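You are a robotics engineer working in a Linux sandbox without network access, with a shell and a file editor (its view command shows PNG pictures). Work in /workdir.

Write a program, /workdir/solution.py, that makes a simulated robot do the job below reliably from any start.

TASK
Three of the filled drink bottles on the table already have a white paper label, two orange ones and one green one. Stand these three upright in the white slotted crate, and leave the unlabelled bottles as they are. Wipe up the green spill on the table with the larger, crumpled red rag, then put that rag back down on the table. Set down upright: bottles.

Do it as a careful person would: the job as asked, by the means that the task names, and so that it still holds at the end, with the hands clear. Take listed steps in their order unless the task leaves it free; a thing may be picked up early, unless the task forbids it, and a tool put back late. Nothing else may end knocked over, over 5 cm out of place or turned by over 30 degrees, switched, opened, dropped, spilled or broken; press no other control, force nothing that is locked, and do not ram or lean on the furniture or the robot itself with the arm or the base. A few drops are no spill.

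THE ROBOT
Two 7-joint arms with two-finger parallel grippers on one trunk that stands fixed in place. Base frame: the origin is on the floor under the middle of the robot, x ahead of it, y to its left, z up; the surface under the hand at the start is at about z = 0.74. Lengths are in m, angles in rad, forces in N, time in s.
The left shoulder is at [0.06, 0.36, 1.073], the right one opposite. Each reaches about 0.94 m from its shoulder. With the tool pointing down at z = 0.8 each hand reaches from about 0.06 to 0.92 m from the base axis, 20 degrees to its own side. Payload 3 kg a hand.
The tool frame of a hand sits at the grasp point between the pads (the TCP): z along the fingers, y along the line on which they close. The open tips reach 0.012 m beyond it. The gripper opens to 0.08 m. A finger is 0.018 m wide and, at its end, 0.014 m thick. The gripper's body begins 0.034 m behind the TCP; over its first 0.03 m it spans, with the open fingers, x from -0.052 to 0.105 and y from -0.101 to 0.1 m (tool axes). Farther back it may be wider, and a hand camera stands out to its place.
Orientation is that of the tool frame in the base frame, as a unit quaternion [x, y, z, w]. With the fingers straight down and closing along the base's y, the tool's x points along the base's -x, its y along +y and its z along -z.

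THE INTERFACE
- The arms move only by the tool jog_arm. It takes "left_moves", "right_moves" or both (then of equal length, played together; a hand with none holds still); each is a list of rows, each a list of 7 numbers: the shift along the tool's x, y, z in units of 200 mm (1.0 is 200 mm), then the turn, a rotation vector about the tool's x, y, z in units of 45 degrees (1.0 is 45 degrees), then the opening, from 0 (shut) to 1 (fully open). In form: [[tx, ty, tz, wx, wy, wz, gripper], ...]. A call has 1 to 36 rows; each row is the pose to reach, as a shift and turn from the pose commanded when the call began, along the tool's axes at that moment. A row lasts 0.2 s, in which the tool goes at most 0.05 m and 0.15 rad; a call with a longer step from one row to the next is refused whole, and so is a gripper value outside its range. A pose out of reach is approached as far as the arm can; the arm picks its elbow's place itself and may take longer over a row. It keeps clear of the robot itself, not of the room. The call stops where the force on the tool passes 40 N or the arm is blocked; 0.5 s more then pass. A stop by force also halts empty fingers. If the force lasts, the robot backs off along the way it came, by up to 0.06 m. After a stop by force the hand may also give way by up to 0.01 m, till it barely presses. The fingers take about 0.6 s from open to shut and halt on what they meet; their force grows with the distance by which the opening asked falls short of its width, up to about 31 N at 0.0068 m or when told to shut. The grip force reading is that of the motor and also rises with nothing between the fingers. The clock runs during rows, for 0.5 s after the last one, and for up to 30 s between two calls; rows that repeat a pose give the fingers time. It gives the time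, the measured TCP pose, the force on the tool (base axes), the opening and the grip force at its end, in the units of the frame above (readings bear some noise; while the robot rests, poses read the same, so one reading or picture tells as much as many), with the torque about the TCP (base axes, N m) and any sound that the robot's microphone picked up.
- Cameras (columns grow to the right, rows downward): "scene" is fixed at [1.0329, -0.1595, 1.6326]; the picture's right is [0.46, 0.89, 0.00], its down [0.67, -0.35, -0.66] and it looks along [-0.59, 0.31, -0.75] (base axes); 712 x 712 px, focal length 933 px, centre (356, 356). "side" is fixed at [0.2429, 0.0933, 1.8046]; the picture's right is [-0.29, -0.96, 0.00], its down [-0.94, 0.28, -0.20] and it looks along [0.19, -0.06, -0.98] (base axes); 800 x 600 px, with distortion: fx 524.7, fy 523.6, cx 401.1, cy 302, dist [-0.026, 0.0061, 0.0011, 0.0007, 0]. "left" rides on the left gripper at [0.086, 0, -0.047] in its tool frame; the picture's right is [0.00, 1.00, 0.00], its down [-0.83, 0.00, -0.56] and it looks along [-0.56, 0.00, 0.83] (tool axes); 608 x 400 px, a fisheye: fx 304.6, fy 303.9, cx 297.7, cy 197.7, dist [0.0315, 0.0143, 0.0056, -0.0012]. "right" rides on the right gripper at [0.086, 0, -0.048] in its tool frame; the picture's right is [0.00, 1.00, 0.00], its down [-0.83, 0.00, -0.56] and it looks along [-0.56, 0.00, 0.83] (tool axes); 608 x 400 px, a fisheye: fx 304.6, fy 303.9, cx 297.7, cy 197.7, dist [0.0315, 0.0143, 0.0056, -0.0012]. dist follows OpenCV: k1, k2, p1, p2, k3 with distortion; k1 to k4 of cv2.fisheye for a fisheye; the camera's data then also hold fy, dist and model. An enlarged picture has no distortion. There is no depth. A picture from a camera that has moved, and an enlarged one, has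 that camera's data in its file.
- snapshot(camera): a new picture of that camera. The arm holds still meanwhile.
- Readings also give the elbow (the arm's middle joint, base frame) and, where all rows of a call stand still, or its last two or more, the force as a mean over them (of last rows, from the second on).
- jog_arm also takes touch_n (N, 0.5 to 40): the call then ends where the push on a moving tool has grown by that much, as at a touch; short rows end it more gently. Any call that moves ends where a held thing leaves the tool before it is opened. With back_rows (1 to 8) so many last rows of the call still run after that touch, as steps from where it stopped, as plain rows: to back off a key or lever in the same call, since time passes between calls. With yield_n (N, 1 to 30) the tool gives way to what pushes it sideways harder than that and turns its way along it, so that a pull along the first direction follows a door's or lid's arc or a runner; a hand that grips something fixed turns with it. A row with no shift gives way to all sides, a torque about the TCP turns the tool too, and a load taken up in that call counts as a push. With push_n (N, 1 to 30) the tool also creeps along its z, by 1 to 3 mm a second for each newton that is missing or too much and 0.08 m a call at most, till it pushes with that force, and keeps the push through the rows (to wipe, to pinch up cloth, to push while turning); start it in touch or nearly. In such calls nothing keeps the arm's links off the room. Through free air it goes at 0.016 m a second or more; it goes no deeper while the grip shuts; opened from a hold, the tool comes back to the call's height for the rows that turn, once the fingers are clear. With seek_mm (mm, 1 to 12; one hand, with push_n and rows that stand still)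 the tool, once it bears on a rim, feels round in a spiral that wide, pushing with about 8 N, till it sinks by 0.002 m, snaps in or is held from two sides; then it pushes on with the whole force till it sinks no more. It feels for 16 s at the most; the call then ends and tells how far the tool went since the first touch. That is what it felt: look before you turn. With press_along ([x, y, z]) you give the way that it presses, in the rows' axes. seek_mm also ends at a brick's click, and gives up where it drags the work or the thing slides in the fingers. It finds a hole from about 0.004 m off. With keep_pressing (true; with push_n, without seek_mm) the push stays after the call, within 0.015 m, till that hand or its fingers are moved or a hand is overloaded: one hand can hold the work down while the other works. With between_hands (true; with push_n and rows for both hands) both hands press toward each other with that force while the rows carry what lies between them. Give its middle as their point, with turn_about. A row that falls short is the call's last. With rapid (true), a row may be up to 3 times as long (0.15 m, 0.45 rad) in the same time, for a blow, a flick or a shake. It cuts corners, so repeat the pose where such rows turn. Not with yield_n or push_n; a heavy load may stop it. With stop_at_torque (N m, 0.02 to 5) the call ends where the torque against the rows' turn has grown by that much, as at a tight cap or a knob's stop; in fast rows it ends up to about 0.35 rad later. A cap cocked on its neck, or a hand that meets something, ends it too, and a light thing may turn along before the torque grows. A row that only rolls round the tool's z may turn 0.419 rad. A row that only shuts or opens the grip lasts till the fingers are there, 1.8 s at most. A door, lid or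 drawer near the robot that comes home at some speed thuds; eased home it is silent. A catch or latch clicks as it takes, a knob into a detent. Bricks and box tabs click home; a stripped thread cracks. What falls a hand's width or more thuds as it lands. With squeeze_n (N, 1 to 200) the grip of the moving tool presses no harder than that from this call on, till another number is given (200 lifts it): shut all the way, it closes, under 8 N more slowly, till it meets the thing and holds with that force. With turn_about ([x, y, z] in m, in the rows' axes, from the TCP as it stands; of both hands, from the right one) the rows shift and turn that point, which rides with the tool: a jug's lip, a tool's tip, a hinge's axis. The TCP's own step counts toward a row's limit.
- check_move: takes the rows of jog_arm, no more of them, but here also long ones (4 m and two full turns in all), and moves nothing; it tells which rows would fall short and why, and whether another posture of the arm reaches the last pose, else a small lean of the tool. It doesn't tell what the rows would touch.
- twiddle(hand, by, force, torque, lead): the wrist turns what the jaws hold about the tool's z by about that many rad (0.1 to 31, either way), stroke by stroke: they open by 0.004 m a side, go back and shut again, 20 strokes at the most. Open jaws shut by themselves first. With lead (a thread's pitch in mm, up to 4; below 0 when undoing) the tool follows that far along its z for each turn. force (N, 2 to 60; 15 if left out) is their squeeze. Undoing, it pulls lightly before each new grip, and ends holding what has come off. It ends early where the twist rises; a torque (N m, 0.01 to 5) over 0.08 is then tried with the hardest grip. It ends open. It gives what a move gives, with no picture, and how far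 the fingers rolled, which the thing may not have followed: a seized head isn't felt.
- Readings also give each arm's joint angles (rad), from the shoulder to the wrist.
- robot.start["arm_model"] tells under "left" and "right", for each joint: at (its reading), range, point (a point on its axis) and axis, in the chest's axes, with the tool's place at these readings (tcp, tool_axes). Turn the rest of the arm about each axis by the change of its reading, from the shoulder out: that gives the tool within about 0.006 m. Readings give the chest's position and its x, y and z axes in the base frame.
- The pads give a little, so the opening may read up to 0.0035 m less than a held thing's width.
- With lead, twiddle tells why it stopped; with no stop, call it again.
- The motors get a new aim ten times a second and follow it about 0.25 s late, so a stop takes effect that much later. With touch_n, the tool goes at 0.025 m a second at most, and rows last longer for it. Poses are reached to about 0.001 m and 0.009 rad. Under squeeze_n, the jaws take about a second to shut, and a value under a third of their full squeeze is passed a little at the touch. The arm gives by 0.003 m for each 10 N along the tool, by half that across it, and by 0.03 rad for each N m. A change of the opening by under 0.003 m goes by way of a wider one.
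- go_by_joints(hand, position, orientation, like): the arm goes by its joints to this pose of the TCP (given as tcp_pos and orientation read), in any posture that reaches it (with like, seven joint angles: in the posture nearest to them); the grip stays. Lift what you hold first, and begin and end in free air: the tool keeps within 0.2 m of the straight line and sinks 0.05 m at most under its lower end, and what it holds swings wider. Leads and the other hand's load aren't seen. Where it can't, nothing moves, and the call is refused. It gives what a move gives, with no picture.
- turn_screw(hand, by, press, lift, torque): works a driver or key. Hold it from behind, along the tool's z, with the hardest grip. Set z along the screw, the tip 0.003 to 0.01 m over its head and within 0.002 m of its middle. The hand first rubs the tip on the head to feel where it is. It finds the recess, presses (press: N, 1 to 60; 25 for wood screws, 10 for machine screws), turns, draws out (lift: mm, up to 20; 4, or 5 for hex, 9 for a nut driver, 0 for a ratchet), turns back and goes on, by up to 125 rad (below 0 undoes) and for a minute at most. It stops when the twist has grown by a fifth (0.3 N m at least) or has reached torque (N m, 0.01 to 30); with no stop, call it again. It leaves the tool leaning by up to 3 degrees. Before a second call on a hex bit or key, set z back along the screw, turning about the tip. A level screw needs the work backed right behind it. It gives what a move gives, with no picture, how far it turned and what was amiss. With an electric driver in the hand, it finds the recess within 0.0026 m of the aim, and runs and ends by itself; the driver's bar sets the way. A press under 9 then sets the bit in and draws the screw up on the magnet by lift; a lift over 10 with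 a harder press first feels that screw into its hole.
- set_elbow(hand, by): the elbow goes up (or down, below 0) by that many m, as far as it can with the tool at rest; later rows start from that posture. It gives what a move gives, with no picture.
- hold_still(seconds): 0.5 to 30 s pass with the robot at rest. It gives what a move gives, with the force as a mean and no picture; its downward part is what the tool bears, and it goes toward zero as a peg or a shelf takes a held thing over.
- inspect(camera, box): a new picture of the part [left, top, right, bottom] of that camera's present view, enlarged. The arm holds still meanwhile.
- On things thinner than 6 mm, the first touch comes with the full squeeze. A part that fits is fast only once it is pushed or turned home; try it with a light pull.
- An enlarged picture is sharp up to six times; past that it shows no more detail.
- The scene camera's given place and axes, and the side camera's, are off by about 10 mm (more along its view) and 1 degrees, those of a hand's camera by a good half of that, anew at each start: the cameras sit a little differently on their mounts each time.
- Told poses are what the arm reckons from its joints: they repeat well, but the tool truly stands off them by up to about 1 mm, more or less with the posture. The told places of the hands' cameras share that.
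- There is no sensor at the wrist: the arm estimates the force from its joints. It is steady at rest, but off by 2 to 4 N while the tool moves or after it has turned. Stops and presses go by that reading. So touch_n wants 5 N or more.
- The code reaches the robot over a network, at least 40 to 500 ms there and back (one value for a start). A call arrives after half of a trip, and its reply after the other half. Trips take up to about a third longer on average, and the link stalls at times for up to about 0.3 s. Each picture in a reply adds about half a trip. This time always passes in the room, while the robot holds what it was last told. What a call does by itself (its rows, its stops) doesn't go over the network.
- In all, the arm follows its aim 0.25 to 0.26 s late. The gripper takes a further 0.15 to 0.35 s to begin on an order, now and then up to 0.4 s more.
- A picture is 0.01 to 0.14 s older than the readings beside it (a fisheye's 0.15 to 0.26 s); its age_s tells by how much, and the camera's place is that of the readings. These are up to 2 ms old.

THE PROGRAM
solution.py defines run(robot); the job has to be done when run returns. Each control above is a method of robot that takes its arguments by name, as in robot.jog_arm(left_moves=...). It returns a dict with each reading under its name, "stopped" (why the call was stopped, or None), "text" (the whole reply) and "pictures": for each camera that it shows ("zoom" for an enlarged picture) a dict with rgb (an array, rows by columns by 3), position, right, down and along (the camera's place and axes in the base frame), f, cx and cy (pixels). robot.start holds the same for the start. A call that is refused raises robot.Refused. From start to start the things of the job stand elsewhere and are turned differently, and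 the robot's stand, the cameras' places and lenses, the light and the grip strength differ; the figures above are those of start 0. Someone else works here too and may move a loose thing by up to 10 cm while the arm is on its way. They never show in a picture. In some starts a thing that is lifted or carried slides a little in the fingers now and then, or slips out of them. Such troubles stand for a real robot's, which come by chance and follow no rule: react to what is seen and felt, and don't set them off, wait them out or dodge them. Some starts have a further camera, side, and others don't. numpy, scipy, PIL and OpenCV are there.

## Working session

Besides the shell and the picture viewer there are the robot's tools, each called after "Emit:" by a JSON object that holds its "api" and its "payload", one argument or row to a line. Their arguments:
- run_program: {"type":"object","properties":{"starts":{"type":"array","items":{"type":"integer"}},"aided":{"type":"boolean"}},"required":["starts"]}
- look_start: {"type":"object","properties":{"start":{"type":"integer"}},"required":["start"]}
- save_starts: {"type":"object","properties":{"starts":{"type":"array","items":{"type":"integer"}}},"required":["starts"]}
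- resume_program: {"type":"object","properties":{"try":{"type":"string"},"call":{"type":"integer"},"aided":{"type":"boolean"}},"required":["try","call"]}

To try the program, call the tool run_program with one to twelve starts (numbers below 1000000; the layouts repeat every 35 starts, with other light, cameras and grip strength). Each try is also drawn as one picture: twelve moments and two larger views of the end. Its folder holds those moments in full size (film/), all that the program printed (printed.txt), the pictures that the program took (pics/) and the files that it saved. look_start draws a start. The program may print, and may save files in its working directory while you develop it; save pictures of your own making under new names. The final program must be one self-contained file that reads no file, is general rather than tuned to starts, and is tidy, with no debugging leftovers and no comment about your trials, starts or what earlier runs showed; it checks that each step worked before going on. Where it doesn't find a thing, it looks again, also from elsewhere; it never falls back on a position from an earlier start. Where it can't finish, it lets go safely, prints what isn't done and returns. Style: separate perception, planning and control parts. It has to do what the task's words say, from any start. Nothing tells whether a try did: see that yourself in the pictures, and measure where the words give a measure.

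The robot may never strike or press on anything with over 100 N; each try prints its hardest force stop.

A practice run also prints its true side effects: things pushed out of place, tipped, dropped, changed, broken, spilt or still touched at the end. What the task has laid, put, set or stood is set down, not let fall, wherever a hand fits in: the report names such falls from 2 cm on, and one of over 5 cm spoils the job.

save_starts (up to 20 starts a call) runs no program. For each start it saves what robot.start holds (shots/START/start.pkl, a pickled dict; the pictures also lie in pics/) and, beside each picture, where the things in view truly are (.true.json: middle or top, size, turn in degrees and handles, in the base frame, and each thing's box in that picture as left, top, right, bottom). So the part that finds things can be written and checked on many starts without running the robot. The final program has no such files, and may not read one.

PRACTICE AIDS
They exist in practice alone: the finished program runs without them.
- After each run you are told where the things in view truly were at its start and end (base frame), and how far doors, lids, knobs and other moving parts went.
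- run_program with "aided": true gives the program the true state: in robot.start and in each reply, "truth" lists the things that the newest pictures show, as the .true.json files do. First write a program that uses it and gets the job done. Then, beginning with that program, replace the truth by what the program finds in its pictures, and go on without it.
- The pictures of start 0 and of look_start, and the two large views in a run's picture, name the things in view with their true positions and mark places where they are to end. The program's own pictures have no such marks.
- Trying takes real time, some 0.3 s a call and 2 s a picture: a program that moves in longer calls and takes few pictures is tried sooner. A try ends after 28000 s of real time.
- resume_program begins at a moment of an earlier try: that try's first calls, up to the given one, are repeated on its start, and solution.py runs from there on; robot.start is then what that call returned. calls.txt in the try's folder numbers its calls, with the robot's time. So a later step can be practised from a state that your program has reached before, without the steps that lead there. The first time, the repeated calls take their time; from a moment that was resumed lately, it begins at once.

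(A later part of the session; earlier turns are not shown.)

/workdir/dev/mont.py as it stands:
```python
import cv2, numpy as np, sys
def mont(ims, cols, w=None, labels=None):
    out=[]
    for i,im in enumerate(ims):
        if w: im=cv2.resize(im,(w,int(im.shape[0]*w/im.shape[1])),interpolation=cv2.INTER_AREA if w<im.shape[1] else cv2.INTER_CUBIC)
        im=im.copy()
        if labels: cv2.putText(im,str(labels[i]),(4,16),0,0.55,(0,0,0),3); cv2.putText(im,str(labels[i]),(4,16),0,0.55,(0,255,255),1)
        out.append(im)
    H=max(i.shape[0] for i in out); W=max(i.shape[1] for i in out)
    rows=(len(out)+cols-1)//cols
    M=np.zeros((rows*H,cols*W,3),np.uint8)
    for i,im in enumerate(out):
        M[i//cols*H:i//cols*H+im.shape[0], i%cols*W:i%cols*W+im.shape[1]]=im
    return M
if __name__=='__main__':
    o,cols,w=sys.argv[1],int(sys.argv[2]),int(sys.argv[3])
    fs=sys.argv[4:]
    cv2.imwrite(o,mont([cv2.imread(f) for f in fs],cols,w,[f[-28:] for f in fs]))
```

```bash
cd /workdir && cat parts/c_things.py parts/d_more.py
```

```text
SECTORS = deg(np.arange(0, 360, 5))
LABEL_SECTORS, SECTORS_TO_TELL = 17, 4


@dataclass(eq=False)
class Bottle:
    """A standing bottle, the most sectors of paper seen on it and the sectors seen bare."""
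    xy: np.ndarray
    colour: str
    floor: float = TABLE_Z
    paper: int = 0
    bare: np.ndarray = field(default_factory=lambda: np.zeros(len(SECTORS), bool))

    @property
    def labelled(self):
        return self.paper >= SECTORS_TO_TELL

    @property
    def in_crate(self):
        return self.floor > TABLE_Z

    def room_for_label(self):
        """The sectors on which a label could be centred without having been seen."""
        return ~ndimage.maximum_filter1d(self.bare, LABEL_SECTORS - 2, mode="wrap")


@dataclass
class Crate:
    xy: np.ndarray
    yaw: float

    @property
    def axes(self):
        return heading(self.yaw + deg([0, 90]))

    def moved_from(self, other):
        return length(self.xy - other.xy) + CRATE_RIM[0] * abs(self.yaw - other.yaw) > 0.025

    def outside(self, xy, height=CRATE_HEIGHT):
        """How far places lie outside the sloping wall at this height; below zero inside."""
        shrink = (CRATE_RIM - CRATE_FLOOR)[0] * 0.5 * (1 - np.clip(height / CRATE_HEIGHT, 0, 1))
        over = np.abs((xy - self.xy) @ self.axes.T) - CRATE_RIM + RIM_CORNER
        return length(np.maximum(over, 0)) + np.minimum(over.max(-1), 0) - RIM_CORNER + shrink

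    def sides(self, half_size):
        """Points along the straight sides of a rectangle round the middle, and their normals."""
        points, normals = [], []
        for axis, sign in itertools.product((0, 1), (-1, 1)):
            along = np.linspace(-1, 1, 50)[:, None] * (half_size[1 - axis] - RIM_CORNER)
            points.append(sign * half_size[axis] * self.axes[axis] + along * self.axes[1 - axis])
            normals.append(np.full(50, self.yaw + axis * np.pi / 2))
        return self.xy + np.concatenate(points), np.concatenate(normals)


def fuse(views, grid, z, feature):
    """The mean of a feature over the views that see each cell, and how many do."""
    total, count = 0.0, 0.0
    for view in views:
        colour, seen = view.sample(lifted(grid.xy, z))
        seen = cv2.erode(seen.astype(np.float32), np.ones((5, 5), np.uint8))
        total, count = total + feature(colour) * seen, count + seen
    return (total / np.maximum(count, 1.0)).astype(np.float32), count


def crate_features(colour):
    """Edge direction (two maps, by the doubled angle), edge strength and paleness."""
    light = np.log(colour.mean(-1) + 0.1)
    slope = cv2.Scharr(light, -1, 0, 1) / 32 + 1j * cv2.Scharr(light, -1, 1, 0) / 32
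    strength = np.abs(slope) / (np.abs(slope) + 0.015)
    direction = strength * np.exp(2j * np.angle(slope))
    return np.array([direction.real, direction.imag, strength, is_pale(colour)])


def find_crate(views, near=None):
    """The crate, by its rim: a smooth pale band between two edges, with slots just inside.

    Given where it last stood, that place is kept unless another fits clearly better.
    """
    grid = Grid(WORK_AREA, 0.003) if near is None else Grid.around(near.xy, 0.42, 0.003)
    maps, count = fuse(views, grid, TABLE_Z + CRATE_HEIGHT - 0.004, crate_features)
    cosine, sine, strength, pale = maps
    known = (count > 0).astype(np.float32)
    maps = [cv2.GaussianBlur(m, (0, 0), 0.7)
            for m in (cosine, sine, known * (pale - 0.6 - strength), known * (strength - 0.3))]

    def template(crate):
        """For each map, the points that count and their weights."""
        outer, normals = crate.sides(CRATE_RIM)
        edges = np.concatenate([outer, crate.sides(CRATE_RIM - RIM_WIDTH)[0]])
        doubled, share = np.tile(2 * normals, 2), 1.0 / len(outer)
        return [(edges, share * np.cos(doubled)), (edges, share * np.sin(doubled)),
                (crate.sides(CRATE_RIM - RIM_WIDTH / 2)[0], share),
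                (crate.sides(CRATE_RIM - 2 * RIM_WIDTH)[0], share)]

    def score(crate):
        return sum((grid.read(m, points) * weights).sum()
                   for m, (points, weights) in zip(maps, template(crate)))

    def best_at(yaw):
        half, scores = int(length(CRATE_RIM) / grid.cell), 0.0
        for m, (points, weights) in zip(maps, template(Crate(np.zeros(2), yaw))):
            kernel = np.zeros((2 * half + 1, 2 * half + 1), np.float32)
            np.add.at(kernel, tuple(np.rint(points / grid.cell).astype(int).T + half), weights)
            scores = scores + cv2.filter2D(m, -1, kernel, borderType=cv2.BORDER_CONSTANT)
        return Crate(grid.xy.reshape(-1, 2)[scores.argmax()], yaw)

    yaws = deg(np.arange(-90, 90, 2)) if near is None else near.yaw + deg(np.arange(-20, 21, 2))
    crate = max(map(best_at, yaws), key=score)
    for step in (1.0, 1.0, 0.5, 0.5, 0.25):
        crate = max((Crate(crate.xy + 0.002 * step * np.array([dx, dy]),
                           crate.yaw + deg(0.6) * step * turn)
                     for dx, dy, turn in itertools.product((0, -1, 1), repeat=3)), key=score)
    if near is None:
        return crate if score(crate) > 0.7 else None
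    return crate if score(crate) > score(near) + (0.25 if crate.moved_from(near) else 0.04) else near


def hidden(camera, points, bottles, crate):
    """Which of the points (n by 3) have a bottle or the crate's wall before them."""
    rise = camera[2] - points[:, 2]
    slant = (camera[:2] - points[:, :2]) / rise[:, None]
    blocked = np.zeros(len(points), bool)
    if bottles:
        apart = np.array([b.xy for b in bottles])[:, None] - points[:, :2]
        closest = (apart * slant).sum(-1) / ((slant * slant).sum(-1) + 1e-9)
        for top, radius in ((SHOULDER_HEIGHT, BOTTLE_RADIUS), (BOTTLE_HEIGHT, CAP_RADIUS)):
            climb = np.clip(closest, 0.0, TABLE_Z + top + 0.005 - points[:, 2])
            blocked |= (length(apart - climb[..., None] * slant) < radius + 0.003).any(0)
    if crate is not None:
        at_rim = points[:, :2] + (TABLE_Z + CRATE_HEIGHT - points[:, 2:]) * slant
        inside = crate.outside(points[:, :2]) < 0
        nearest = np.min([crate.outside(points[:, :2] + share * (at_rim - points[:, :2]))
                          for share in (0.5, 0.75, 1.0)], 0)
        blocked |= np.where(inside, crate.outside(at_rim) > -RIM_WIDTH - 0.008, nearest < 0.01)
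    return blocked


def drink_colour(views, xy, others, crate):
    """The colour of the drink under a cap, or None where there is none."""
    body = lifted(xy, TABLE_Z + np.linspace(0.05, 0.12, 8))
    body = np.concatenate([body + lifted(0.02 * heading(a), 0.0) for a in deg([0, 90, 180, 270])])
    orange = green = total = 0.0
    for view in views:
        colour, seen = view.sample(body[None])
        weight = seen * np.where(hidden(view.position, body, others, crate), 0.1, 1.0)
        weight = weight * (1 - 0.8 * blackness(colour))
        orange += (weight * is_orange(colour)).sum()
        green += (weight * is_green(colour)).sum()
        total += weight.sum()
    if orange + green <= 0.3 * total:
        return None
    return "orange" if orange > green else "green"


def confirm(views, bottle, bottles):
    """Whether a bottle is real: it stands in a crowd, or two views agree on its cap's outline."""
    if sum(length(b.xy - bottle.xy) < 0.07 for b in bottles) > 2:
        return True
    fits = []
    for view in sorted(views, key=lambda view: length(view.position[:2] - bottle.xy)):
        xy = fit_cap(view, bottle.xy, bottle.floor)
        if xy is not None and length(xy - bottle.xy) < 0.015:
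            fits.append(xy)
        if len(fits) == 2:
            bottle.xy = np.mean(fits, 0)
            return True
    return False


def find_bottles(views, crate):
    """Standing bottles: black discs at the caps' height in all views, with a drink below."""
    grid = Grid(WORK_AREA, 0.003)
    black, _ = fuse(views, grid, TABLE_Z + BOTTLE_HEIGHT - CAP_HEIGHT / 3, blackness)
    inner, outer = (cv2.filter2D(black, -1, disc / disc.sum())
                    for disc in (grid.disc(0.8 * CAP_RADIUS), grid.disc(1.7 * CAP_RADIUS)))
    score = np.where(inner > 0.7, inner - outer, 0.0)
    places = []
    while score.max() > 0.2:
        xy = grid.xy.reshape(-1, 2)[score.argmax()]
        score[length(grid.xy - xy) < 1.6 * BOTTLE_RADIUS] = 0.0
        in_crate = crate is not None and crate.outside(xy) < 0
        places.append(Bottle(xy, None, TABLE_Z + in_crate * CRATE_FLOOR_HEIGHT))
    for bottle in places:
        bottle.colour = drink_colour(views, bottle.xy, [b for b in places if b is not bottle], crate)
    bottles = [bottle for bottle in places if bottle.colour]
    return [bottle for bottle in bottles if confirm(views, bottle, bottles)]


def sector_points(xy, heights):
    """Points on a bottle's wall: a row for each height, a column for each sector."""
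    return lifted(xy + BOTTLE_RADIUS * heading(SECTORS), TABLE_Z + np.array(heights)[:, None])


def sectors_in_sight(camera, xy, others, crate):
    """The sectors of a bottle in which a camera at this place could tell paper from drink."""
    points = sector_points(xy, [LABEL_BAND[0] - 0.004])[0]
    rays = camera - points
    facing = (rays[:, :2] * heading(SECTORS)).sum(1) > 0.38 * length(rays)
    near = [b for b in others if length(b.xy - xy) < 0.25]
    return facing & (length(rays) < 0.72) & ~hidden(camera, points, near, crate)


def read_label(view, bottle, others, crate):
    """How many sectors in a row show white paper below drink, and which sectors are bare."""
    nothing = 0, np.zeros(len(SECTORS), bool)
    in_sight = sectors_in_sight(view.position, bottle.xy, others, crate)
    in_sight &= view.sample(sector_points(bottle.xy, LABEL_BAND + DRINK_BAND))[1].all(0)
    if in_sight.sum() < SECTORS_TO_TELL:
        return nothing
    xy = fit_cap(view, bottle.xy, bottle.floor)
    if xy is None or length(xy - bottle.xy) > 0.018:
        return nothing

    def saturation_and_light(band):
        *_, most, least = channels(view.sample(sector_points(xy, np.linspace(*band, 9)))[0].mean(0))
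        return 1 - least / np.maximum(most, 1e-3), most

    (band, light), (drink, _) = saturation_and_light(LABEL_BAND), saturation_and_light(DRINK_BAND)
    paper = in_sight & (band < 0.2) & (band < 0.42 * drink) & (drink > 0.22) & (light > 0.45)
    runs, _ = ndimage.label(np.tile(paper, 2))
    return np.bincount(runs)[1:].max(initial=0), in_sight & (band > 0.25) & (band > 0.6 * drink)


def table_colours(views, grid, z, bottles, crate):
    """For each view, its colours on a level near the table and where nothing hides that level."""
    coarse = lifted(grid.xy[::4, ::4], z)
    for view in views:
        colour, seen = view.sample(lifted(grid.xy, z))
        blocked = hidden(view.position, coarse.reshape(-1, 3), bottles, crate)
        blocked = cv2.resize(blocked.reshape(coarse.shape[:2]).astype(np.float32), seen.shape[::-1])
        yield colour, seen & (blocked < 0.3)


def table_map(views, grid, z, bottles, crate, feature):
    """The mean of a feature over the views with a free sight of each cell, and how many have."""
    total, count = 0.0, 0
    for colour, seen in table_colours(views, grid, z, bottles, crate):
        total, count = total + feature(colour) * seen, count + seen.astype(int)
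    return total / np.maximum(count, 1), count


@dataclass
class Patch:
    """Something flat on the table, as the cells that it covers."""
    cells: np.ndarray
    area: float
    folds: float = 0.0

    @property
    def xy(self):
        return self.cells.mean(0)

    @property
    def yaw(self):
        return bearing(np.linalg.eigh(np.cov(self.cells.T))[1][:, 1])


def rag_features(colour):
    """Where the cloth is red, and how deep the shadows of its folds are."""
    red = is_red(colour)
    light = np.log(cv2.GaussianBlur(colour[..., 0], (0, 0), 0.8) + 0.05)
    shadow = cv2.morphologyEx(light, cv2.MORPH_BLACKHAT, np.ones((7, 7), np.uint8))
    inner = cv2.erode(red.astype(np.uint8), np.ones((7, 7), np.uint8))
    return np.array([red, shadow * inner])


def find_rags(views, bottles, crate):
    """The red rags, the largest and most crumpled first."""
    grid = Grid(WORK_AREA, 0.003)
    (red, shadow), _ = table_map(views, grid, TABLE_Z + 0.01, bottles, crate, rag_features)
    mask = cv2.morphologyEx((red >= 0.5).astype(np.uint8), cv2.MORPH_CLOSE, grid.disc(0.007))
    mask = cv2.morphologyEx(mask, cv2.MORPH_OPEN, grid.disc(0.007))
    rags = [Patch(grid.xy[blob], blob.sum() * grid.cell ** 2, shadow[blob].mean())
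            for blob in grid.blobs(mask, 0.003)]
    return sorted(rags, key=lambda rag: -rag.area * (0.1 + rag.folds))


def shows_rag(view, rag):
    """Whether the rag still lies where it was found."""
    colour, seen = view.sample(lifted(rag.cells[None], TABLE_Z + 0.01))
    return seen.any() and is_red(colour)[seen].mean() > 0.75


def holds_rag(view, tool):
    """Whether red cloth hangs from the fingertips of a lifted hand."""
    below = np.array([[(0.012, y, z) for y in np.linspace(-0.008, 0.008, 7)]
                      for z in np.linspace(0.0, 0.03, 10)])
    return is_red(view.sample(below @ tool_axes(tool).T + tool[:3])[0]).mean() > 0.3


def stain_features(colour):
    """How green each place is, whether it is the deep green of a thing, and whether plain cloth."""
    red, green, blue, most, least = channels(cv2.GaussianBlur(colour, (0, 0), 1.0))
    greenness = (green - np.maximum(red, blue)) / np.maximum(green, 0.3)
    return np.array([np.clip(greenness, 0.0, 0.2), (greenness > 0.1) & (blue < 0.55 * green),
                     (least > 0.55) & (least > 0.9 * most)])


def find_spills(views, bottles, crate, grid=None, least_area=1.5e-4):
    """Pale green patches with plain tablecloth round them, the largest first."""
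    grid = grid or Grid(WORK_AREA, 0.002)
    (green, deep, cloth), count = table_map(views, grid, TABLE_Z, bottles, crate, stain_features)
    for bottle in bottles:
        green[length(grid.xy - bottle.xy) < 1.5 * BOTTLE_RADIUS] = 0.0
    mask = cv2.morphologyEx((green > 0.065).astype(np.uint8), cv2.MORPH_CLOSE, grid.disc(0.006))
    spills = []
    for blob in grid.blobs(mask, least_area):
        distance = cv2.distanceTransform((~blob).astype(np.uint8), cv2.DIST_L2, 3) * grid.cell
        around = (distance > 0.008) & (distance < 0.025) & (count > 0)
        if around.any() and deep[blob].mean() < 0.15 and cloth[around].mean() > 0.6:
            spills.append(Patch(grid.xy[blob], blob.sum() * grid.cell ** 2))
    return spills


class FreeTable:
    """How far each place is from everything but bare tablecloth and the given patches."""

    def __init__(self, views, bottles, crate, patches):
        self.grid = grid = Grid(WORK_AREA, 0.004)
        (*_, cloth), _ = table_map(views, grid, TABLE_Z, bottles, crate, stain_features)
        ignored = np.zeros(cloth.shape, np.uint8)
        for patch in patches:
            ignored[tuple(((patch.cells - grid.origin) / grid.cell).astype(int).T)] = 1
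        bare = (cloth >= 0.5) | (cv2.dilate(ignored, grid.disc(0.018)) > 0)
        bare = cv2.morphologyEx(bare.astype(np.uint8), cv2.MORPH_CLOSE, grid.disc(0.009))
        bare[crate.outside(grid.xy) < 0] = 0
        for bottle in bottles:
            bare[length(grid.xy - bottle.xy) < 1.5 * BOTTLE_RADIUS] = 0
        self.distance = cv2.distanceTransform(bare, cv2.DIST_L2, 5) * grid.cell

    def room(self, xy):
        return self.grid.read(self.distance, xy)


class Scene:
    """What is known about the things on the table."""

    def __init__(self):
        self.views, self.bottles = [], []
        self.crate = self.crate_was_empty = None

    def update(self, views):
        """Find the crate and the bottles anew; a bottle that has not moved keeps its record."""
        self.views = list(views)
        self.crate = find_crate(views, self.crate)
        known, self.bottles = self.bottles, find_bottles(views, self.crate)
        if self.crate_was_empty is None and self.crate is not None:
            self.crate_was_empty = not any(b.in_crate for b in self.bottles)
        for bottle in self.bottles:
            for old in known:
                if old.colour == bottle.colour and length(old.xy - bottle.xy) < 0.02:
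                    bottle.paper, bottle.bare = old.paper, old.bare
            if bottle.in_crate and self.crate_was_empty:
                bottle.paper = LABEL_SECTORS
        for view in views:
            self.read_labels(view)

    def read_labels(self, view):
        for bottle in self.bottles:
            if not bottle.labelled:
                paper, bare = read_label(view, bottle, self.others(bottle), self.crate)
                bottle.paper, bottle.bare = max(bottle.paper, paper), bottle.bare | bare

    def follow_crate(self, view):
        """Bring the crate's place up to date; tells whether it has been moved."""
        old, self.crate = self.crate, find_crate([view], self.crate)
        if not self.crate.moved_from(old):
            return False
        for bottle in self.bottles:
            if bottle.in_crate:
                bottle.xy = self.crate.xy + old.axes @ (bottle.xy - old.xy) @ self.crate.axes
        return True

    def others(self, bottle):
        return [b for b in self.bottles if b is not bottle]

    def labelled(self):
        """The bottles with a label, no more of a colour than the task names."""
        found = sorted((b for b in self.bottles if b.labelled), key=lambda b: (-b.in_crate, -b.paper))
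        return [b for colour, count in LABELLED.items()
                for b in [b for b in found if b.colour == colour][:count]]

    def missing_colours(self):
        found = [b.colour for b in self.labelled()]
        return [colour for colour, count in LABELLED.items() if found.count(colour) < count]

    def gap(self, bottle):
        """The free space between a bottle and the nearest one without a label."""
        return min((length(b.xy - bottle.xy) for b in self.others(bottle) if not b.labelled),
                   default=1.0) - 2 * BOTTLE_RADIUS

    def suspects(self):
        """Bottles that may still turn out labelled: those with a glimpse of paper or apart first."""
        colours = self.missing_colours()
        bottles = [b for b in self.bottles if b.colour in colours and not b.labelled
                   and (b.paper or b.room_for_label().any())]
        return sorted(bottles, key=lambda b: -min(self.gap(b), 0.05) - 0.005 * b.paper)
```

```bash
cd /workdir && cat parts/f_plan.py
```

```text
# ======================================================================================
# PLANNING
# ======================================================================================

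GRIP_HEIGHT = BOTTLE_HEIGHT - 0.014
HOVER_Z = TABLE_Z + BOTTLE_HEIGHT + 0.068
CARRY_Z = TABLE_Z + BOTTLE_HEIGHT + GRIP_HEIGHT + 0.03
TRAVEL_Z = TABLE_Z + BOTTLE_HEIGHT + 0.10
RAG_CARRY_Z = TABLE_Z + 0.17
TIPS_DOWN_Z = TABLE_Z + TIP_LENGTH
CAP_OPENING = 2 * CAP_RADIUS + 0.022

# Poses of the left hand from which the cameras see the table; the right hand mirrors them.
SURVEY = [pose((0.38, 0.22), 1.22, 0, deg(22)), pose((0.55, 0.26), 1.18, 0, deg(20)),
          pose((0.70, 0.18), 1.22, 0, deg(7))]
SECOND_SURVEY = [pose((0.68, 0.36), 1.15, deg(-25), deg(15)), pose((0.52, 0.15), 1.30, 0, deg(25)),
                 pose((0.40, 0.38), 1.20, deg(-25), deg(20))]
PARK = pose((0.42, 0.42), 1.15)


def mirrored(tool, hand):
    return tool * [1, SIDE[hand], 1, SIDE[hand], 1]


def box_points(*spans):
    """Points on the faces of a box, at most 12 mm apart."""
    ticks = [np.linspace(a, b, int(np.ceil(abs(b - a) / 0.012)) + 1) for a, b in spans]
    points = np.array(list(itertools.product(*ticks)))
    return points[np.isclose(points[..., None], spans).any((1, 2))]


HAND_BODY = np.concatenate([
    box_points((-0.025, 0.025), (-0.102, 0.102), (-0.070, -0.034)),
    box_points((-0.035, 0.035), (-0.104, 0.104), (-0.105, -0.070)),
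    box_points((-0.053, -0.025), (-0.024, 0.024), (-0.085, -0.034)),
    box_points((0.066, 0.112), (-0.020, 0.020), (-0.085, -0.034)),
    box_points((0.035, 0.066), (-0.010, 0.010), (-0.105, -0.065)),
    box_points((-0.050, 0.050), (-0.050, 0.050), (-0.280, -0.105))[::3]])


def finger_points(opening):
    inner = opening / 2
    finger = np.concatenate([box_points((-0.009, 0.009), (inner, inner + 0.015), (-0.006, TIP_LENGTH)),
                             box_points((-0.011, 0.011), (inner + 0.01, inner + 0.027), (-0.034, -0.015))])
    return np.concatenate([finger, finger * [1, -1, 1]])


def placed(points, tool):
    """Points of the tool frame in the base frame."""
    return points @ tool_axes(tool).T + tool[:3]


def clearance(points, bottles, crate):
    """The least distance of the points from the bottles and the crate's wall, 0.05 at most."""
    points = points[points[:, 2] < TABLE_Z + BOTTLE_HEIGHT + 0.05]

    def distance(beside, above):
        apart = np.hypot(np.maximum(beside, 0), np.maximum(above, 0))
        return np.min(apart + np.minimum(np.maximum(beside, above), 0), initial=0.05)

    height = points[:, 2] - TABLE_Z
    least = distance(np.abs(crate.outside(points[:, :2], height) + RIM_WIDTH / 2) - RIM_WIDTH / 2,
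                     height - CRATE_HEIGHT)
    near = [b.xy for b in bottles if len(points) and length(b.xy - points[0, :2]) < 0.3]
    if near:
        radial = cdist(points[:, :2], near).min(1)
        least = min(least, distance(radial - BOTTLE_RADIUS, height - SHOULDER_HEIGHT - 0.005),
                    distance(radial - CAP_RADIUS, height - BOTTLE_HEIGHT - 0.005))
    return least


def stretch(hand, tool):
    """The distance from the shoulder to the wrist."""
    along = tool_axes(tool)[:, 2]
    offset = tool[:3] - WRIST_BEHIND_TCP * along - SHOULDER[hand]
    return np.hypot(offset @ along, length(np.cross(offset, along)) - WRIST_OFFSET)


def reach_cost(hand, *tools):
    """Zero for easy poses, growing where the arm is stretched or folded, infinite beyond."""
    stretches = [stretch(hand, tool) for tool in tools]
    if max(stretches) > 0.708 or min(stretches) < 0.228:
        return np.inf
    return ramp(max(stretches), 0.66, 0.71) ** 2 + ramp(min(stretches), 0.28, 0.23) ** 2


def clearance_cost(room):
    return np.inf if room < 0.003 else 4 * ramp(room, 0.016, 0.003) ** 2


def wrist_yaws(hand, xy, step=15):
    """The yaws that the last joint allows at this place."""
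    return bearing(xy - SHOULDER[hand][:2]) + SIDE[hand] * deg(np.arange(90, -196, -step))


def matching_yaws(hand, xy, yaw, period):
    """The yaws that the last joint allows here and that equal this one but for whole periods."""
    limits = wrist_yaws(hand, xy)
    return [y for y in yaw + period * np.arange(-3, 4) if limits.min() <= y <= limits.max()]


def cheapest(options):
    """The items of (cost, item) pairs that are possible at all, the cheapest first."""
    return [item for cost, item in sorted(options, key=lambda o: o[0]) if np.isfinite(cost)]


def route(start, goal, z=TRAVEL_Z):
    """Waypoints that go straight up, across no lower than z, and straight down."""
    return [at_height(start, max(start[2], z)), at_height(goal, max(goal[2], z)), goal]


def plan_label_views(scene, bottle, now):
    """Hands and poses for looking at the sides of a bottle that may still bear a label."""
    open_sectors = bottle.room_for_label()
    farthest = max([b.xy[0] for b in scene.bottles] + [scene.crate.xy[0] + CRATE_RIM[1]]) + 0.03
    options = []
    for azimuth, elevation in itertools.product(deg(np.arange(0, 360, 15)), deg([38, 48, 58])):
        camera = lifted(bottle.xy + 0.26 / np.tan(elevation) * heading(azimuth), TRAVEL_Z + 0.06)
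        in_sight = sectors_in_sight(camera, bottle.xy, scene.others(bottle), scene.crate)
        overlap = ndimage.convolve1d(in_sight * 1.0, np.ones(LABEL_SECTORS), mode="wrap")
        gain = (ramp(overlap, 1, SECTORS_TO_TELL + 3) * open_sectors).sum() / max(open_sectors.sum(), 1)
        if gain < 0.1 or any(length(view.position - camera) < 0.06 for view in scene.views):
            continue
        for hand, pitch in itertools.product(HANDS, deg([0, 20, 40])):
            for yaw in wrist_yaws(hand, camera[:2], 30):
                tool = pose(camera, camera[2], yaw, pitch)
                tool[:3] -= tool_axes(tool) @ CAMERA_PLACE
                ends = (lifted(bottle.xy, TABLE_Z + np.array([0.04, BOTTLE_HEIGHT])) - camera)
                ends = ends @ tool_axes(tool) @ CAMERA_AXES.T / length(ends)[:, None]
                in_picture = (np.abs(ends[:, 0]) < 0.68) & (np.abs(ends[:, 1] + 0.16) < 0.3)
                if (in_picture.all() and ends[:, 2].min() > 0 and min(tool[0], camera[0] + 0.07) > 0.25
                        and placed(HAND_BODY, tool)[:, 0].max() < farthest):
                    effort = 0.06 * abs(yaw - now[hand][3]) + 0.3 * length(tool[:3] - now[hand][:3])
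                    crossing = ramp(-SIDE[hand] * tool[1], 0.1, 0.3)
                    options.append((effort + crossing + 0.3 * reach_cost(hand, tool) - gain, (hand, tool)))
    return cheapest(options)


def cap_grips(hand, xy, floor, pitch, yaw_before, bottles, crate):
    """(cost, pose) for each way to hold the cap of a bottle that stands at this place."""
    shape = np.concatenate([finger_points(CAP_OPENING), HAND_BODY])
    for yaw in wrist_yaws(hand, xy):
        tool = pose(xy, floor + GRIP_HEIGHT, yaw, pitch)
        cost = reach_cost(hand, tool, at_height(tool, CARRY_Z)) + 0.15 * abs(yaw - yaw_before)
        if np.isfinite(cost):
            yield cost + clearance_cost(clearance(placed(shape, tool), bottles, crate)), tool


def crate_places(hand, held, bottles, crate):
    """(cost, pose) for ways to stand a bottle, held in this pose, on the crate's floor."""
    spots = [crate.xy + np.array(spot) @ crate.axes for spot in itertools.product(
        np.linspace(-1, 1, 7) * (CRATE_FLOOR[0] - 0.06), np.linspace(-1, 1, 5) * (CRATE_FLOOR[1] - 0.055))]
    standing = [b.xy for b in bottles] or [[np.inf, np.inf]]
    options = []
    for spot in spots:
        room = cdist([spot], standing).min()
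        passing = cdist(np.linspace(held[:2], spot, 25), standing).min()
        if room > 2 * BOTTLE_RADIUS + 0.02:
            cost = ramp(room, 0.10, 0.06) + ramp(passing, 0.07, 0.02) + length(spot - held[:2])
            far = ramp(length(spot - SHOULDER[hand][:2]), 0.74, 0.95)
            options.append((cost + far, (cost, spot)))
    return [(cost + more, tool) for cost, spot in cheapest(options)[:5]
            for more, tool in cap_grips(hand, spot, TABLE_Z + CRATE_FLOOR_HEIGHT, held[4], held[3],
                                        bottles, crate)]


def plan_transfers(scene, bottle, now):
    """Ways to take a bottle by its cap into the crate: (hand, grip pose, set-down pose)."""
    others, options = scene.others(bottle), []
    for hand, pitch in itertools.product(HANDS, deg([0, 10, 20, 30, 40, -12])):
        grips = sorted(cap_grips(hand, bottle.xy, bottle.floor, pitch, now[hand][3], others,
                                 scene.crate), key=lambda o: o[0])
        for cost, grip in grips[:1]:
            places = sorted(crate_places(hand, grip, others, scene.crate), key=lambda o: o[0])
            for more, place in places[:2]:
                crossing = ramp(-SIDE[hand] * np.array([grip[1], place[1]]), 0.0, 0.5).sum()
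                options.append((cost + more + crossing + abs(pitch), (hand, grip, place)))
    return cheapest(options)


def plan_rag_grips(scene, rag, now, hands=HANDS):
    """Hands and poses for pinching the rag across its middle."""
    shape = np.concatenate([finger_points(FULL_OPENING), HAND_BODY])
    options = []
    for hand, along, across, skew, pitch in itertools.product(
            hands, np.arange(-0.06, 0.061, 0.015), (0.0, -0.02, 0.02), deg([0, -20, 20, -45, 45, 90]),
            deg([0, 12])):
        xy = rag.xy + along * heading(rag.yaw) + across * heading(rag.yaw + np.pi / 2)
        if length(rag.cells - xy).min() > 0.004:
            continue
        for yaw in matching_yaws(hand, xy, rag.yaw + skew, np.pi):
            tool = pose(xy, TIPS_DOWN_Z, yaw, pitch)
            cost = (reach_cost(hand, tool, at_height(tool, TRAVEL_Z)) + 15 * abs(along) + 30 * abs(across)
                    + abs(skew) + 5 * pitch + 0.1 * abs(yaw - now[hand][3]))
            if np.isfinite(cost):
                room = clearance(placed(shape, tool), scene.bottles, scene.crate)
                options.append((cost + clearance_cost(0.5 * room), (hand, tool)))
    return cheapest(options)


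def rag_outline(rag, grip):
    """Points that cover the rag, in the frame of the tool that holds it."""
    cells = rag.cells[::max(1, len(rag.cells) // 150)]
    return (lifted(cells, grip[2]) - grip[:3]) @ tool_axes(grip)


def plan_wipes(scene, free, hand, held, outline, spill):
    """Paths that sweep the rag to and fro over the whole spill and keep it off other things."""
    options = []
    for yaw in wrist_yaws(hand, spill.xy):
        axes = heading(yaw + deg([0, 90]))
        cells = (spill.cells - spill.xy) @ axes.T
        low, high = cells.min(0) - [0.0, 0.02], cells.max(0) + [0.0, 0.02]
        lanes = np.linspace(low[0], high[0], max(3, int(np.ceil((high[0] - low[0]) / 0.04)) + 1))
        corners = [(0.8 * lane, end) for i, lane in enumerate(lanes) for end in (low[1], high[1])[::(-1) ** i]]
        path = [pose(spill.xy + corner @ axes, TIPS_DOWN_Z, yaw, held[4]) for corner in np.array(corners)]
        swept = np.concatenate([placed(outline, tool) for tool in path])
        room = min(clearance(placed(HAND_BODY, tool), scene.bottles, scene.crate) for tool in path)
        cost = (reach_cost(hand, *path) + clearance_cost(0.5 * room) + 0.15 * abs(yaw - held[3])
                + 10 * ramp(free.room(swept[:, :2]), 0.03, 0.0).mean())
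        options.append((cost, path))
    return cheapest(options)


def plan_rag_places(scene, free, hand, held, outline, home, spill):
    """Poses for laying the rag on bare table, near where it lay and off the wiped place."""
    shape = np.concatenate([finger_points(FULL_OPENING), HAND_BODY])
    spots = Grid.around(home, 0.3, 0.025).xy.reshape(-1, 2)
    options = []
    for xy in spots[free.room(spots) > 0.05]:
        for yaw in wrist_yaws(hand, xy, 30):
            tool = pose(xy, TIPS_DOWN_Z, yaw, held[4])
            covered = placed(outline, tool)[:, :2]
            cost = (2 * length(xy - home) + 0.15 * abs(yaw - held[3])
                    + 2 * ramp(free.room(covered).min(), 0.045, 0.0)
                    + 2 * ramp(length(covered - spill.xy).min(), 0.08, 0.0))
            options.append((cost + reach_cost(hand, tool, at_height(tool, TRAVEL_Z)), tool))
    return (tool for tool in cheapest(options)
            if clearance(placed(shape, tool), scene.bottles, scene.crate) > 0.025)
```

```bash
cd /workdir && cat parts/g_control.py; cat dev/t_plan.py
```

```text
# ======================================================================================
# CONTROL
# ======================================================================================

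ROW_SHIFT, ROW_TURN, ROWS_PER_CALL = 0.04, 0.125, 22
TOUCH_N, WIPE_N = 6.0, 5.0


class Setback(Exception):
    """A step did not work out; the robot has to look again before it goes on."""


class Arms:
    """Moves the hands to poses, works the grippers and takes calibrated pictures."""

    def __init__(self, robot):
        self.robot = robot
        self.readings = {}
        self.now = {hand: np.zeros(5) for hand in HANDS}
        self.asked_opening = dict.fromkeys(HANDS, FULL_OPENING)
        self.mounts = {}
        self._note(robot.start)

    def _note(self, reply):
        self.readings.update(reply)
        for hand in HANDS:
            axes, last_yaw = self._axes(hand), self.now[hand][3]
            yaw = last_yaw + wrap(np.arctan2(-axes[0, 1], axes[1, 1]) - last_yaw)
            self.now[hand] = np.array([*self.readings[hand + "_tcp_pos"], yaw,
                                       np.arctan2(axes[2, 0], -axes[2, 2])])
        return reply["stopped"]

    def _axes(self, hand):
        return Rotation.from_quat(self.readings[hand + "_orientation"]).as_matrix()

    def opening(self, hand):
        return self.readings[hand + "_opening"]

    def _steps(self, hand, waypoints, shift=ROW_SHIFT, turn=ROW_TURN):
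        """Poses along the waypoints that lie no farther apart than this."""
        steps, last = [], self.now[hand]
        for goal in waypoints:
            size = max(length((goal - last)[:3]) / shift, length((goal - last)[3:]) / turn)
            steps.extend(np.linspace(last, goal, int(np.ceil(size)) + 1)[1:])
            last = goal
        return steps or [last]

    def _rows(self, hand, steps):
        axes, rows, turn = self._axes(hand), [], np.zeros(3)
        for step in steps:
            short = Rotation.from_matrix(axes.T @ tool_axes(step)).as_rotvec()
            long = short * (1 - 2 * np.pi / max(length(short), 1e-9))
            turn = short if length(short - turn) <= length(long - turn) else long
            shift = axes.T @ (step - self.now[hand])[:3]
            rows.append([*(shift / 0.2).tolist(), *(turn / deg(45)).tolist(),
                         self.asked_opening[hand] / FULL_OPENING])
        return rows

    def _jog(self, steps, **options):
        """Play the steps of one hand or both; gives the reason if they were stopped."""
        count = max(map(len, steps.values()))
        steps = {hand: s + s[-1:] * (count - len(s)) for hand, s in steps.items()}
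        size = ROWS_PER_CALL if not options else 36
        for first in range(0, count, size):
            rows = {hand + "_moves": self._rows(hand, s[first:first + size]) for hand, s in steps.items()}
            stopped = self._note(self.robot.jog_arm(**rows, **options))
            if stopped:
                return stopped
        return None

    def can_follow(self, hand, waypoints):
        steps = self._steps(hand, waypoints, 0.2, 0.6)
        try:
            reply = self.robot.check_move(**{hand + "_moves": self._rows(hand, steps[:36])})
        except self.robot.Refused:
            return False
        return "fall short" not in reply["text"]

    def move_both(self, waypoints, shift=ROW_SHIFT):
        """Move through free air, and make sure that the hands have arrived."""
        for _ in range(3):
            stopped = self._jog({hand: self._steps(hand, w, shift) for hand, w in waypoints.items()})
            if stopped:
                raise Setback(f"a move was cut short ({stopped})")
            misses = {hand: w[-1] - self.now[hand] for hand, w in waypoints.items()}
            waypoints = {hand: waypoints[hand][-1:] for hand, miss in misses.items()
                         if length(miss[:3]) > 0.005 or length(miss[3:]) > 0.04}
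            if not waypoints:
                return
        raise Setback("a hand did not get where it was sent")

    def move(self, hand, waypoints, shift=ROW_SHIFT):
        self.move_both({hand: waypoints}, shift)

    def travel(self, hand, goal, z=TRAVEL_Z):
        self.move(hand, route(self.now[hand], goal, z))

    def rise(self, hand, z, shift=ROW_SHIFT):
        if self.now[hand][2] < z - 0.005:
            self.move(hand, [at_height(self.now[hand], z)], shift)

    def park(self, *hands):
        away = [hand for hand in hands if length(self.now[hand] - mirrored(PARK, hand)) > 0.05]
        if away:
            self.move_both({hand: route(self.now[hand], mirrored(PARK, hand)) for hand in away})

    def feel_towards(self, hand, goal, expected_z=-np.inf):
        """Move slowly until something is touched; tells whether it was.

        The force reading drifts, so a touch above the expected height counts only if it repeats.
        """
        last_touch = None
        for _ in range(8):
            if not self._jog({hand: self._steps(hand, [goal], 0.005)}, touch_n=TOUCH_N):
                return False
            here = self.now[hand][:3]
            if here[2] < expected_z + 0.003 or (last_touch is not None and length(here - last_touch) < 0.004):
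                break
            last_touch = here
        return True

    def rub(self, hand, waypoints):
        """Follow level waypoints from where the tool touches, pressing down lightly."""
        level = [at_height(tool, self.now[hand][2]) for tool in waypoints]
        return self._jog({hand: self._steps(hand, level, 0.014)}, push_n=WIPE_N)

    def grip(self, hand, opening):
        """Open or shut the fingers; gives the opening that they reach."""
        self.asked_opening[hand] = opening
        self._note(self.robot.jog_arm(**{hand + "_moves": [[0.0] * 6 + [opening / FULL_OPENING]]}))
        return self.opening(hand)

    def shoot(self, hand, picture=None):
        picture = picture or self.robot.snapshot(camera=hand)["pictures"][hand]
        return Shot(picture, self.now[hand][:3], self._axes(hand), self.opening(hand))

    def look(self, hand):
        return View(self.shoot(hand), self.mounts[hand])

    def look_around(self, stations):
        """Views of both cameras from each station; the first round also calibrates them."""
        if self.now["left"][0] + self.now["right"][0] > stations[0][0] + stations[-1][0]:
            stations = sorted(stations, key=lambda station: -station[0])
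        shots = {hand: [] for hand in HANDS}
        for station in stations:
            self.move_both({hand: route(self.now[hand], mirrored(station, hand)) for hand in HANDS})
            for hand in HANDS:
                shots[hand].append(self.shoot(hand))
        self.mounts = self.mounts or {hand: calibrate_mount(shots[hand]) for hand in HANDS}
        return [View(shot, self.mounts[hand]) for hand in HANDS for shot in shots[hand]]


def other(hand):
    return HANDS[1 - HANDS.index(hand)]


class Job:
    """The steps of the task, each checked, and tried again from a fresh look where it fails."""

    def __init__(self, robot):
        self.arms = Arms(robot)
        self.scene = Scene()
        self.troubles = (Setback, robot.Refused)
        self.surveys = itertools.cycle([SURVEY, SURVEY + SECOND_SURVEY])
        self.spill = self.rag_home = None
        self.held = None
        self.wiped = False
        self.open_steps = ["stand the labelled bottles in the crate", "wipe up the spill",
                           "put the rag back on the table"]

    def do(self):
        stations = SURVEY
        for _ in range(14):
            try:
                self.survey(stations)
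                if not self.next_step():
                    return
                stations = SURVEY
            except self.troubles as trouble:
                print(f"Looking again: {trouble}.")
                stations = next(self.surveys)
                self.let_go()

    def next_step(self):
        """Do the first thing that the last survey shows to be undone; False if there is none."""
        bottles_done = sum(b.in_crate for b in self.scene.labelled()) == sum(LABELLED.values())
        rag, stain = self.large_rag(self.scene.views), self.stain(self.scene.views)
        wiped = self.wiped and stain is None
        rag_down = wiped and rag is not None and self.lies_on_table(rag)
        self.open_steps = [step for step, done in (
            ("stand the labelled bottles in the crate", bottles_done), ("wipe up the spill", wiped),
            ("put the rag back on the table", rag_down)) if not done]
        if not bottles_done:
            self.crate_bottles()
        elif not rag_down:
            if rag is None or self.spill is None:
                raise Setback("the large rag or the spill is not to be seen")
            self.use_rag(rag, None if wiped else stain or self.spill)
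        return bool(self.open_steps)

    def survey(self, stations):
        for hand in HANDS:
            if self.arms.opening(hand) < FULL_OPENING - 0.003:
                self.arms.rise(hand, HOVER_Z)
                self.arms.grip(hand, FULL_OPENING)
        self.scene.update(self.arms.look_around(stations))
        if self.scene.crate is None:
            raise Setback("the crate is not to be seen")

    def choose(self, options, path_of, what):
        """The first option (hand, poses...) whose path the arm can follow, the other arm parked."""
        for option in itertools.islice(options, 12):
            self.arms.park(other(option[0]))
            if self.arms.can_follow(option[0], path_of(*option)):
                return option
        raise Setback(f"found no way to {what}")

    def way_to(self, hand, tool):
        return route(self.arms.now[hand], tool)

    def let_go(self):
        """Set down whatever is held where it was taken, and lift the hands clear."""
        try:
            if self.held is not None:
                (hand, grip), self.held = self.held, None
                if self.arms.opening(hand) > 0.001:
                    if length((self.arms.now[hand] - grip)[:2]) > 0.01:
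                        self.arms.travel(hand, at_height(grip, CARRY_Z), CARRY_Z)
                    self.arms.feel_towards(hand, at_height(grip, grip[2] - 0.004), grip[2])
                self.arms.grip(hand, min(self.arms.opening(hand) + 0.025, FULL_OPENING))
            for hand in HANDS:
                self.arms.rise(hand, TRAVEL_Z, 0.02)
        except self.troubles as trouble:
            print(f"While letting go: {trouble}.")

    # The bottles

    def crate_bottles(self):
        self.find_labels()
        waiting = [b for b in self.scene.labelled() if not b.in_crate]
        if not waiting:
            raise Setback(f"no further labelled bottle ({' or '.join(self.scene.missing_colours())}) is seen")
        for bottle in sorted(waiting, key=lambda b: -b.xy[0]):
            self.crate_bottle(bottle)

    def find_labels(self):
        """Look round the likeliest bottles until all the labels have been seen."""
        scene, examined = self.scene, []
        while len(examined) < 8:
            suspects = [b for b in scene.suspects() if b not in examined]
            if not suspects:
                break
            examined.append(suspects[0])
            self.examine(suspects[0])

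    def examine(self, bottle):
        for _ in range(5):
            views = plan_label_views(self.scene, bottle, self.arms.now)
            if bottle.labelled or not views:
                return
            hand, tool = self.choose(views, self.way_to, "look at a bottle")
            self.arms.travel(hand, tool)
            self.scene.views.append(self.arms.look(hand))
            self.scene.read_labels(self.scene.views[-1])

    def crate_bottle(self, bottle):
        def whole_way(hand, grip, place):
            return self.way_to(hand, grip) + route(grip, place, CARRY_Z)

        hand, grip, place = self.choose(plan_transfers(self.scene, bottle, self.arms.now), whole_way,
                                        "take a bottle to the crate")
        self.grip_cap(hand, grip, bottle)
        self.stand_in_crate(hand, place, bottle)

    def grip_cap(self, hand, grip, bottle):
        arms, scene = self.arms, self.scene
        arms.asked_opening[hand] = CAP_OPENING
        arms.travel(hand, at_height(grip, HOVER_Z))
        view = arms.look(hand)
        xy = fit_cap(view, bottle.xy, bottle.floor)
        if xy is None or length(xy - bottle.xy) > 0.015:
            raise Setback("the bottle is not where it was")
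        bottle.xy = grip[:2] = xy
        arms.move(hand, [at_height(grip, grip[2] + 0.04)], 0.02)
        if arms.feel_towards(hand, grip, grip[2]) and arms.now[hand][2] > grip[2] + 0.004:
            raise Setback("the hand met something on its way down to the cap")
        self.held = hand, grip
        if abs(arms.grip(hand, 0.0) - 2 * CAP_RADIUS) > 0.005:
            raise Setback("the fingers did not close on the cap")

    def stand_in_crate(self, hand, place, bottle):
        arms, scene = self.arms, self.scene
        for _ in range(4):
            arms.travel(hand, at_height(place, CARRY_Z), CARRY_Z)
            self.expect_cap(hand)
            if not scene.follow_crate(arms.look(hand)):
                break
            places = cheapest(crate_places(hand, arms.now[hand], scene.others(bottle), scene.crate))
            _, place = self.choose(((hand, p) for p in places), self.way_to, "reach into the crate")
        else:
            raise Setback("the crate's place is unclear")
        arms.feel_towards(hand, at_height(place, place[2] - 0.012), place[2])
        self.expect_cap(hand)
        if arms.now[hand][2] > place[2] + 0.025:
            raise Setback("the bottle met something above the crate's floor")
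        arms.grip(hand, CAP_OPENING)
        self.held = None
        bottle.xy, bottle.floor = place[:2], TABLE_Z + CRATE_FLOOR_HEIGHT
        arms.rise(hand, TRAVEL_Z, 0.025)
        if fit_cap(arms.look(hand), bottle.xy, bottle.floor) is None:
            raise Setback("the bottle does not stand where it was set down")

    def expect_cap(self, hand):
        if self.arms.opening(hand) < CAP_RADIUS:
            raise Setback("the bottle slipped out of the fingers")

    # The rag and the spill

    def large_rag(self, views):
        rags = find_rags(views, self.scene.bottles, self.scene.crate)
        return next((rag for rag in rags if rag.folds > 0.02), None)

    def stain(self, views):
        """What there is of the spill; once wiped, smaller remains count too."""
        bottles, crate = self.scene.bottles, self.scene.crate
        if self.rag_home is None:
            self.spill = next(iter(find_spills(views, bottles, crate)), self.spill)
            return self.spill
        area = Grid.around(self.spill.xy, np.sqrt(self.spill.area) + 0.07, 0.002)
        rests = find_spills(views, bottles, crate, area, 0.3e-4)
        return Patch(np.concatenate([r.cells for r in rests]), sum(r.area for r in rests)) if rests else None

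    def lies_on_table(self, rag):
        return (self.scene.crate.outside(rag.cells, 0.0) > 0).mean() > 0.9

    def use_rag(self, rag, stain):
        """Take the rag, wipe until no stain is seen, and lay the rag down."""
        arms, scene = self.arms, self.scene
        free = FreeTable(scene.views, scene.bottles, scene.crate, [rag, self.spill])
        hand, outline = self.pick_up_rag(rag, free)
        for _ in range(3):
            if stain is None:
                break
            self.wipe(hand, plan_wipes(scene, free, hand, arms.now[hand], outline, stain))
            self.wiped = True
            stain = None
        places = plan_rag_places(scene, free, hand, arms.now[hand], outline, self.rag_home, self.spill)
        _, place = self.choose(((hand, p) for p in places), self.way_to, "lay the rag down")
        self.lower_rag(hand, place)
        arms.grip(hand, FULL_OPENING)
        self.held = None
        arms.rise(hand, TRAVEL_Z, 0.025)

    def pick_up_rag(self, rag, free):
        arms, scene = self.arms, self.scene
        hands = sorted(HANDS, key=lambda h: length(self.spill.xy - SHOULDER[h][:2]))
        hands = [h for h in hands if plan_wipes(scene, free, h, np.zeros(5), np.zeros((1, 3)), self.spill)]
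        grips = (grip for h in hands for grip in plan_rag_grips(scene, rag, arms.now, [h])[:6])
        hand, grip = self.choose(grips, self.way_to, "take the rag")
        arms.travel(hand, at_height(grip, RAG_CARRY_Z))
        if not shows_rag(arms.look(hand), rag):
            raise Setback("the rag is not where it was")
        arms.move(hand, [at_height(grip, TIPS_DOWN_Z + 0.035)], 0.025)
        arms.feel_towards(hand, at_height(grip, TIPS_DOWN_Z - 0.008), TIPS_DOWN_Z + 0.003)
        if arms.now[hand][2] > TIPS_DOWN_Z + 0.02:
            raise Setback("the hand met something on its way down to the rag")
        if self.rag_home is None:
            self.rag_home = rag.xy
        self.held = hand, grip
        arms.grip(hand, 0.0)
        arms.rise(hand, RAG_CARRY_Z, 0.025)
        self.expect_rag(hand)
        return hand, rag_outline(rag, grip)

    def expect_rag(self, hand):
        if not holds_rag(self.arms.look(hand), self.arms.now[hand]):
            raise Setback("the rag is not in the fingers")

    def lower_rag(self, hand, tool):
        self.arms.travel(hand, at_height(tool, TIPS_DOWN_Z + 0.03), RAG_CARRY_Z)
        self.arms.feel_towards(hand, at_height(tool, TIPS_DOWN_Z - 0.008), TIPS_DOWN_Z + 0.005)

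    def wipe(self, hand, paths):
        _, path = self.choose(((hand, p) for p in paths),
                              lambda _, path: self.way_to(hand, path[0]) + path[1:], "wipe the spill")
        self.lower_rag(hand, path[0])
        stopped = self.arms.rub(hand, path[1:])
        if stopped:
            raise Setback(f"the wiping was cut short ({stopped})")
        self.arms.rise(hand, RAG_CARRY_Z, 0.03)
        self.expect_rag(hand)


def run(robot):
    job = Job(robot)
    try:
        job.do()
    finally:
        job.let_go()
        print("Not done: " + "; ".join(job.open_steps) + "." if job.open_steps else "The job is done.")
from t_cal import *
from mont import mont
ims=[]
for s,S in runs():
    L=load(S,('start','far','near')); V=[l[2] for l in L]
    sc=Scene(); t0=time.time(); sc.update(V); t1=time.time()
    T=[t for t in L[0][4] if t['name']=='white crate'][0]
    now={h:mirrored(SURVEY[-1],h) for h in HANDS}
    lab=[np.array(t['centre'][:2]) for t in L[0][4] if t['name']=='labelled bottle']
    print(s,'%.1f'%(t1-t0),((sc.crate.xy-T['top'][:2])*1e3).round(),len(sc.bottles),'lab',len(sc.labelled()),'susp',[(int(min(length(b.xy-x) for x in lab)<.02),round(float(sc.gap(b)),3)) for b in sc.suspects()[:5]])
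    o=[]
    for x in lab:
        b=min(sc.bottles,key=lambda b:length(b.xy-x)); t0=time.time(); P=plan_transfers(sc,b,now); t1=time.time(); W=plan_label_views(sc,b,now); t2=time.time()
        h,g,p=P[0]; o.append('%s p%.0f y%.0f>%.0f e%.1f t%.1f/%.1f nv%d'%(h,*np.degrees([g[4],g[3],p[3]]),length(b.xy-x)*1e3,t1-t0,t2-t1,len(W)))
    print('   ',o)
    rag=find_rags(V,sc.bottles,sc.crate)[0]; sp=find_spills(V,sc.bottles,sc.crate)[0]
    fr=FreeTable(V,sc.bottles,sc.crate,[rag,sp]); ims.append(cv2.applyColorMap(np.where(fr.distance>0,np.clip(60+fr.distance*1300,0,255),0).astype(np.uint8),cv2.COLORMAP_VIRIDIS))
    sc.bottles=[b for b in sc.bottles if min(length(b.xy-x) for x in lab)>.02]
    t0=time.time(); h,g=plan_rag_grips(sc,rag,now,['right'])[0]; t1=time.time(); ol=rag_outline(rag,g); W=plan_wipes(sc,fr,h,g,ol,sp); t2=time.time(); P=next(plan_rag_places(sc,fr,h,g,ol,rag.xy,sp)); t3=time.time()
    print('    rag',(g[:2]-rag.xy).round(3),np.degrees(g[3:]).round(),'wipes',len(W),W and np.degrees(W[0][0][3]).round(),'place',(P[:2]-rag.xy).round(3),np.degrees(P[3]).round(),'t %.1f %.1f %.1f'%(t1-t0,t2-t1,t3-t2))
cv2.imwrite('out/m1.png',mont(ims,5))
```

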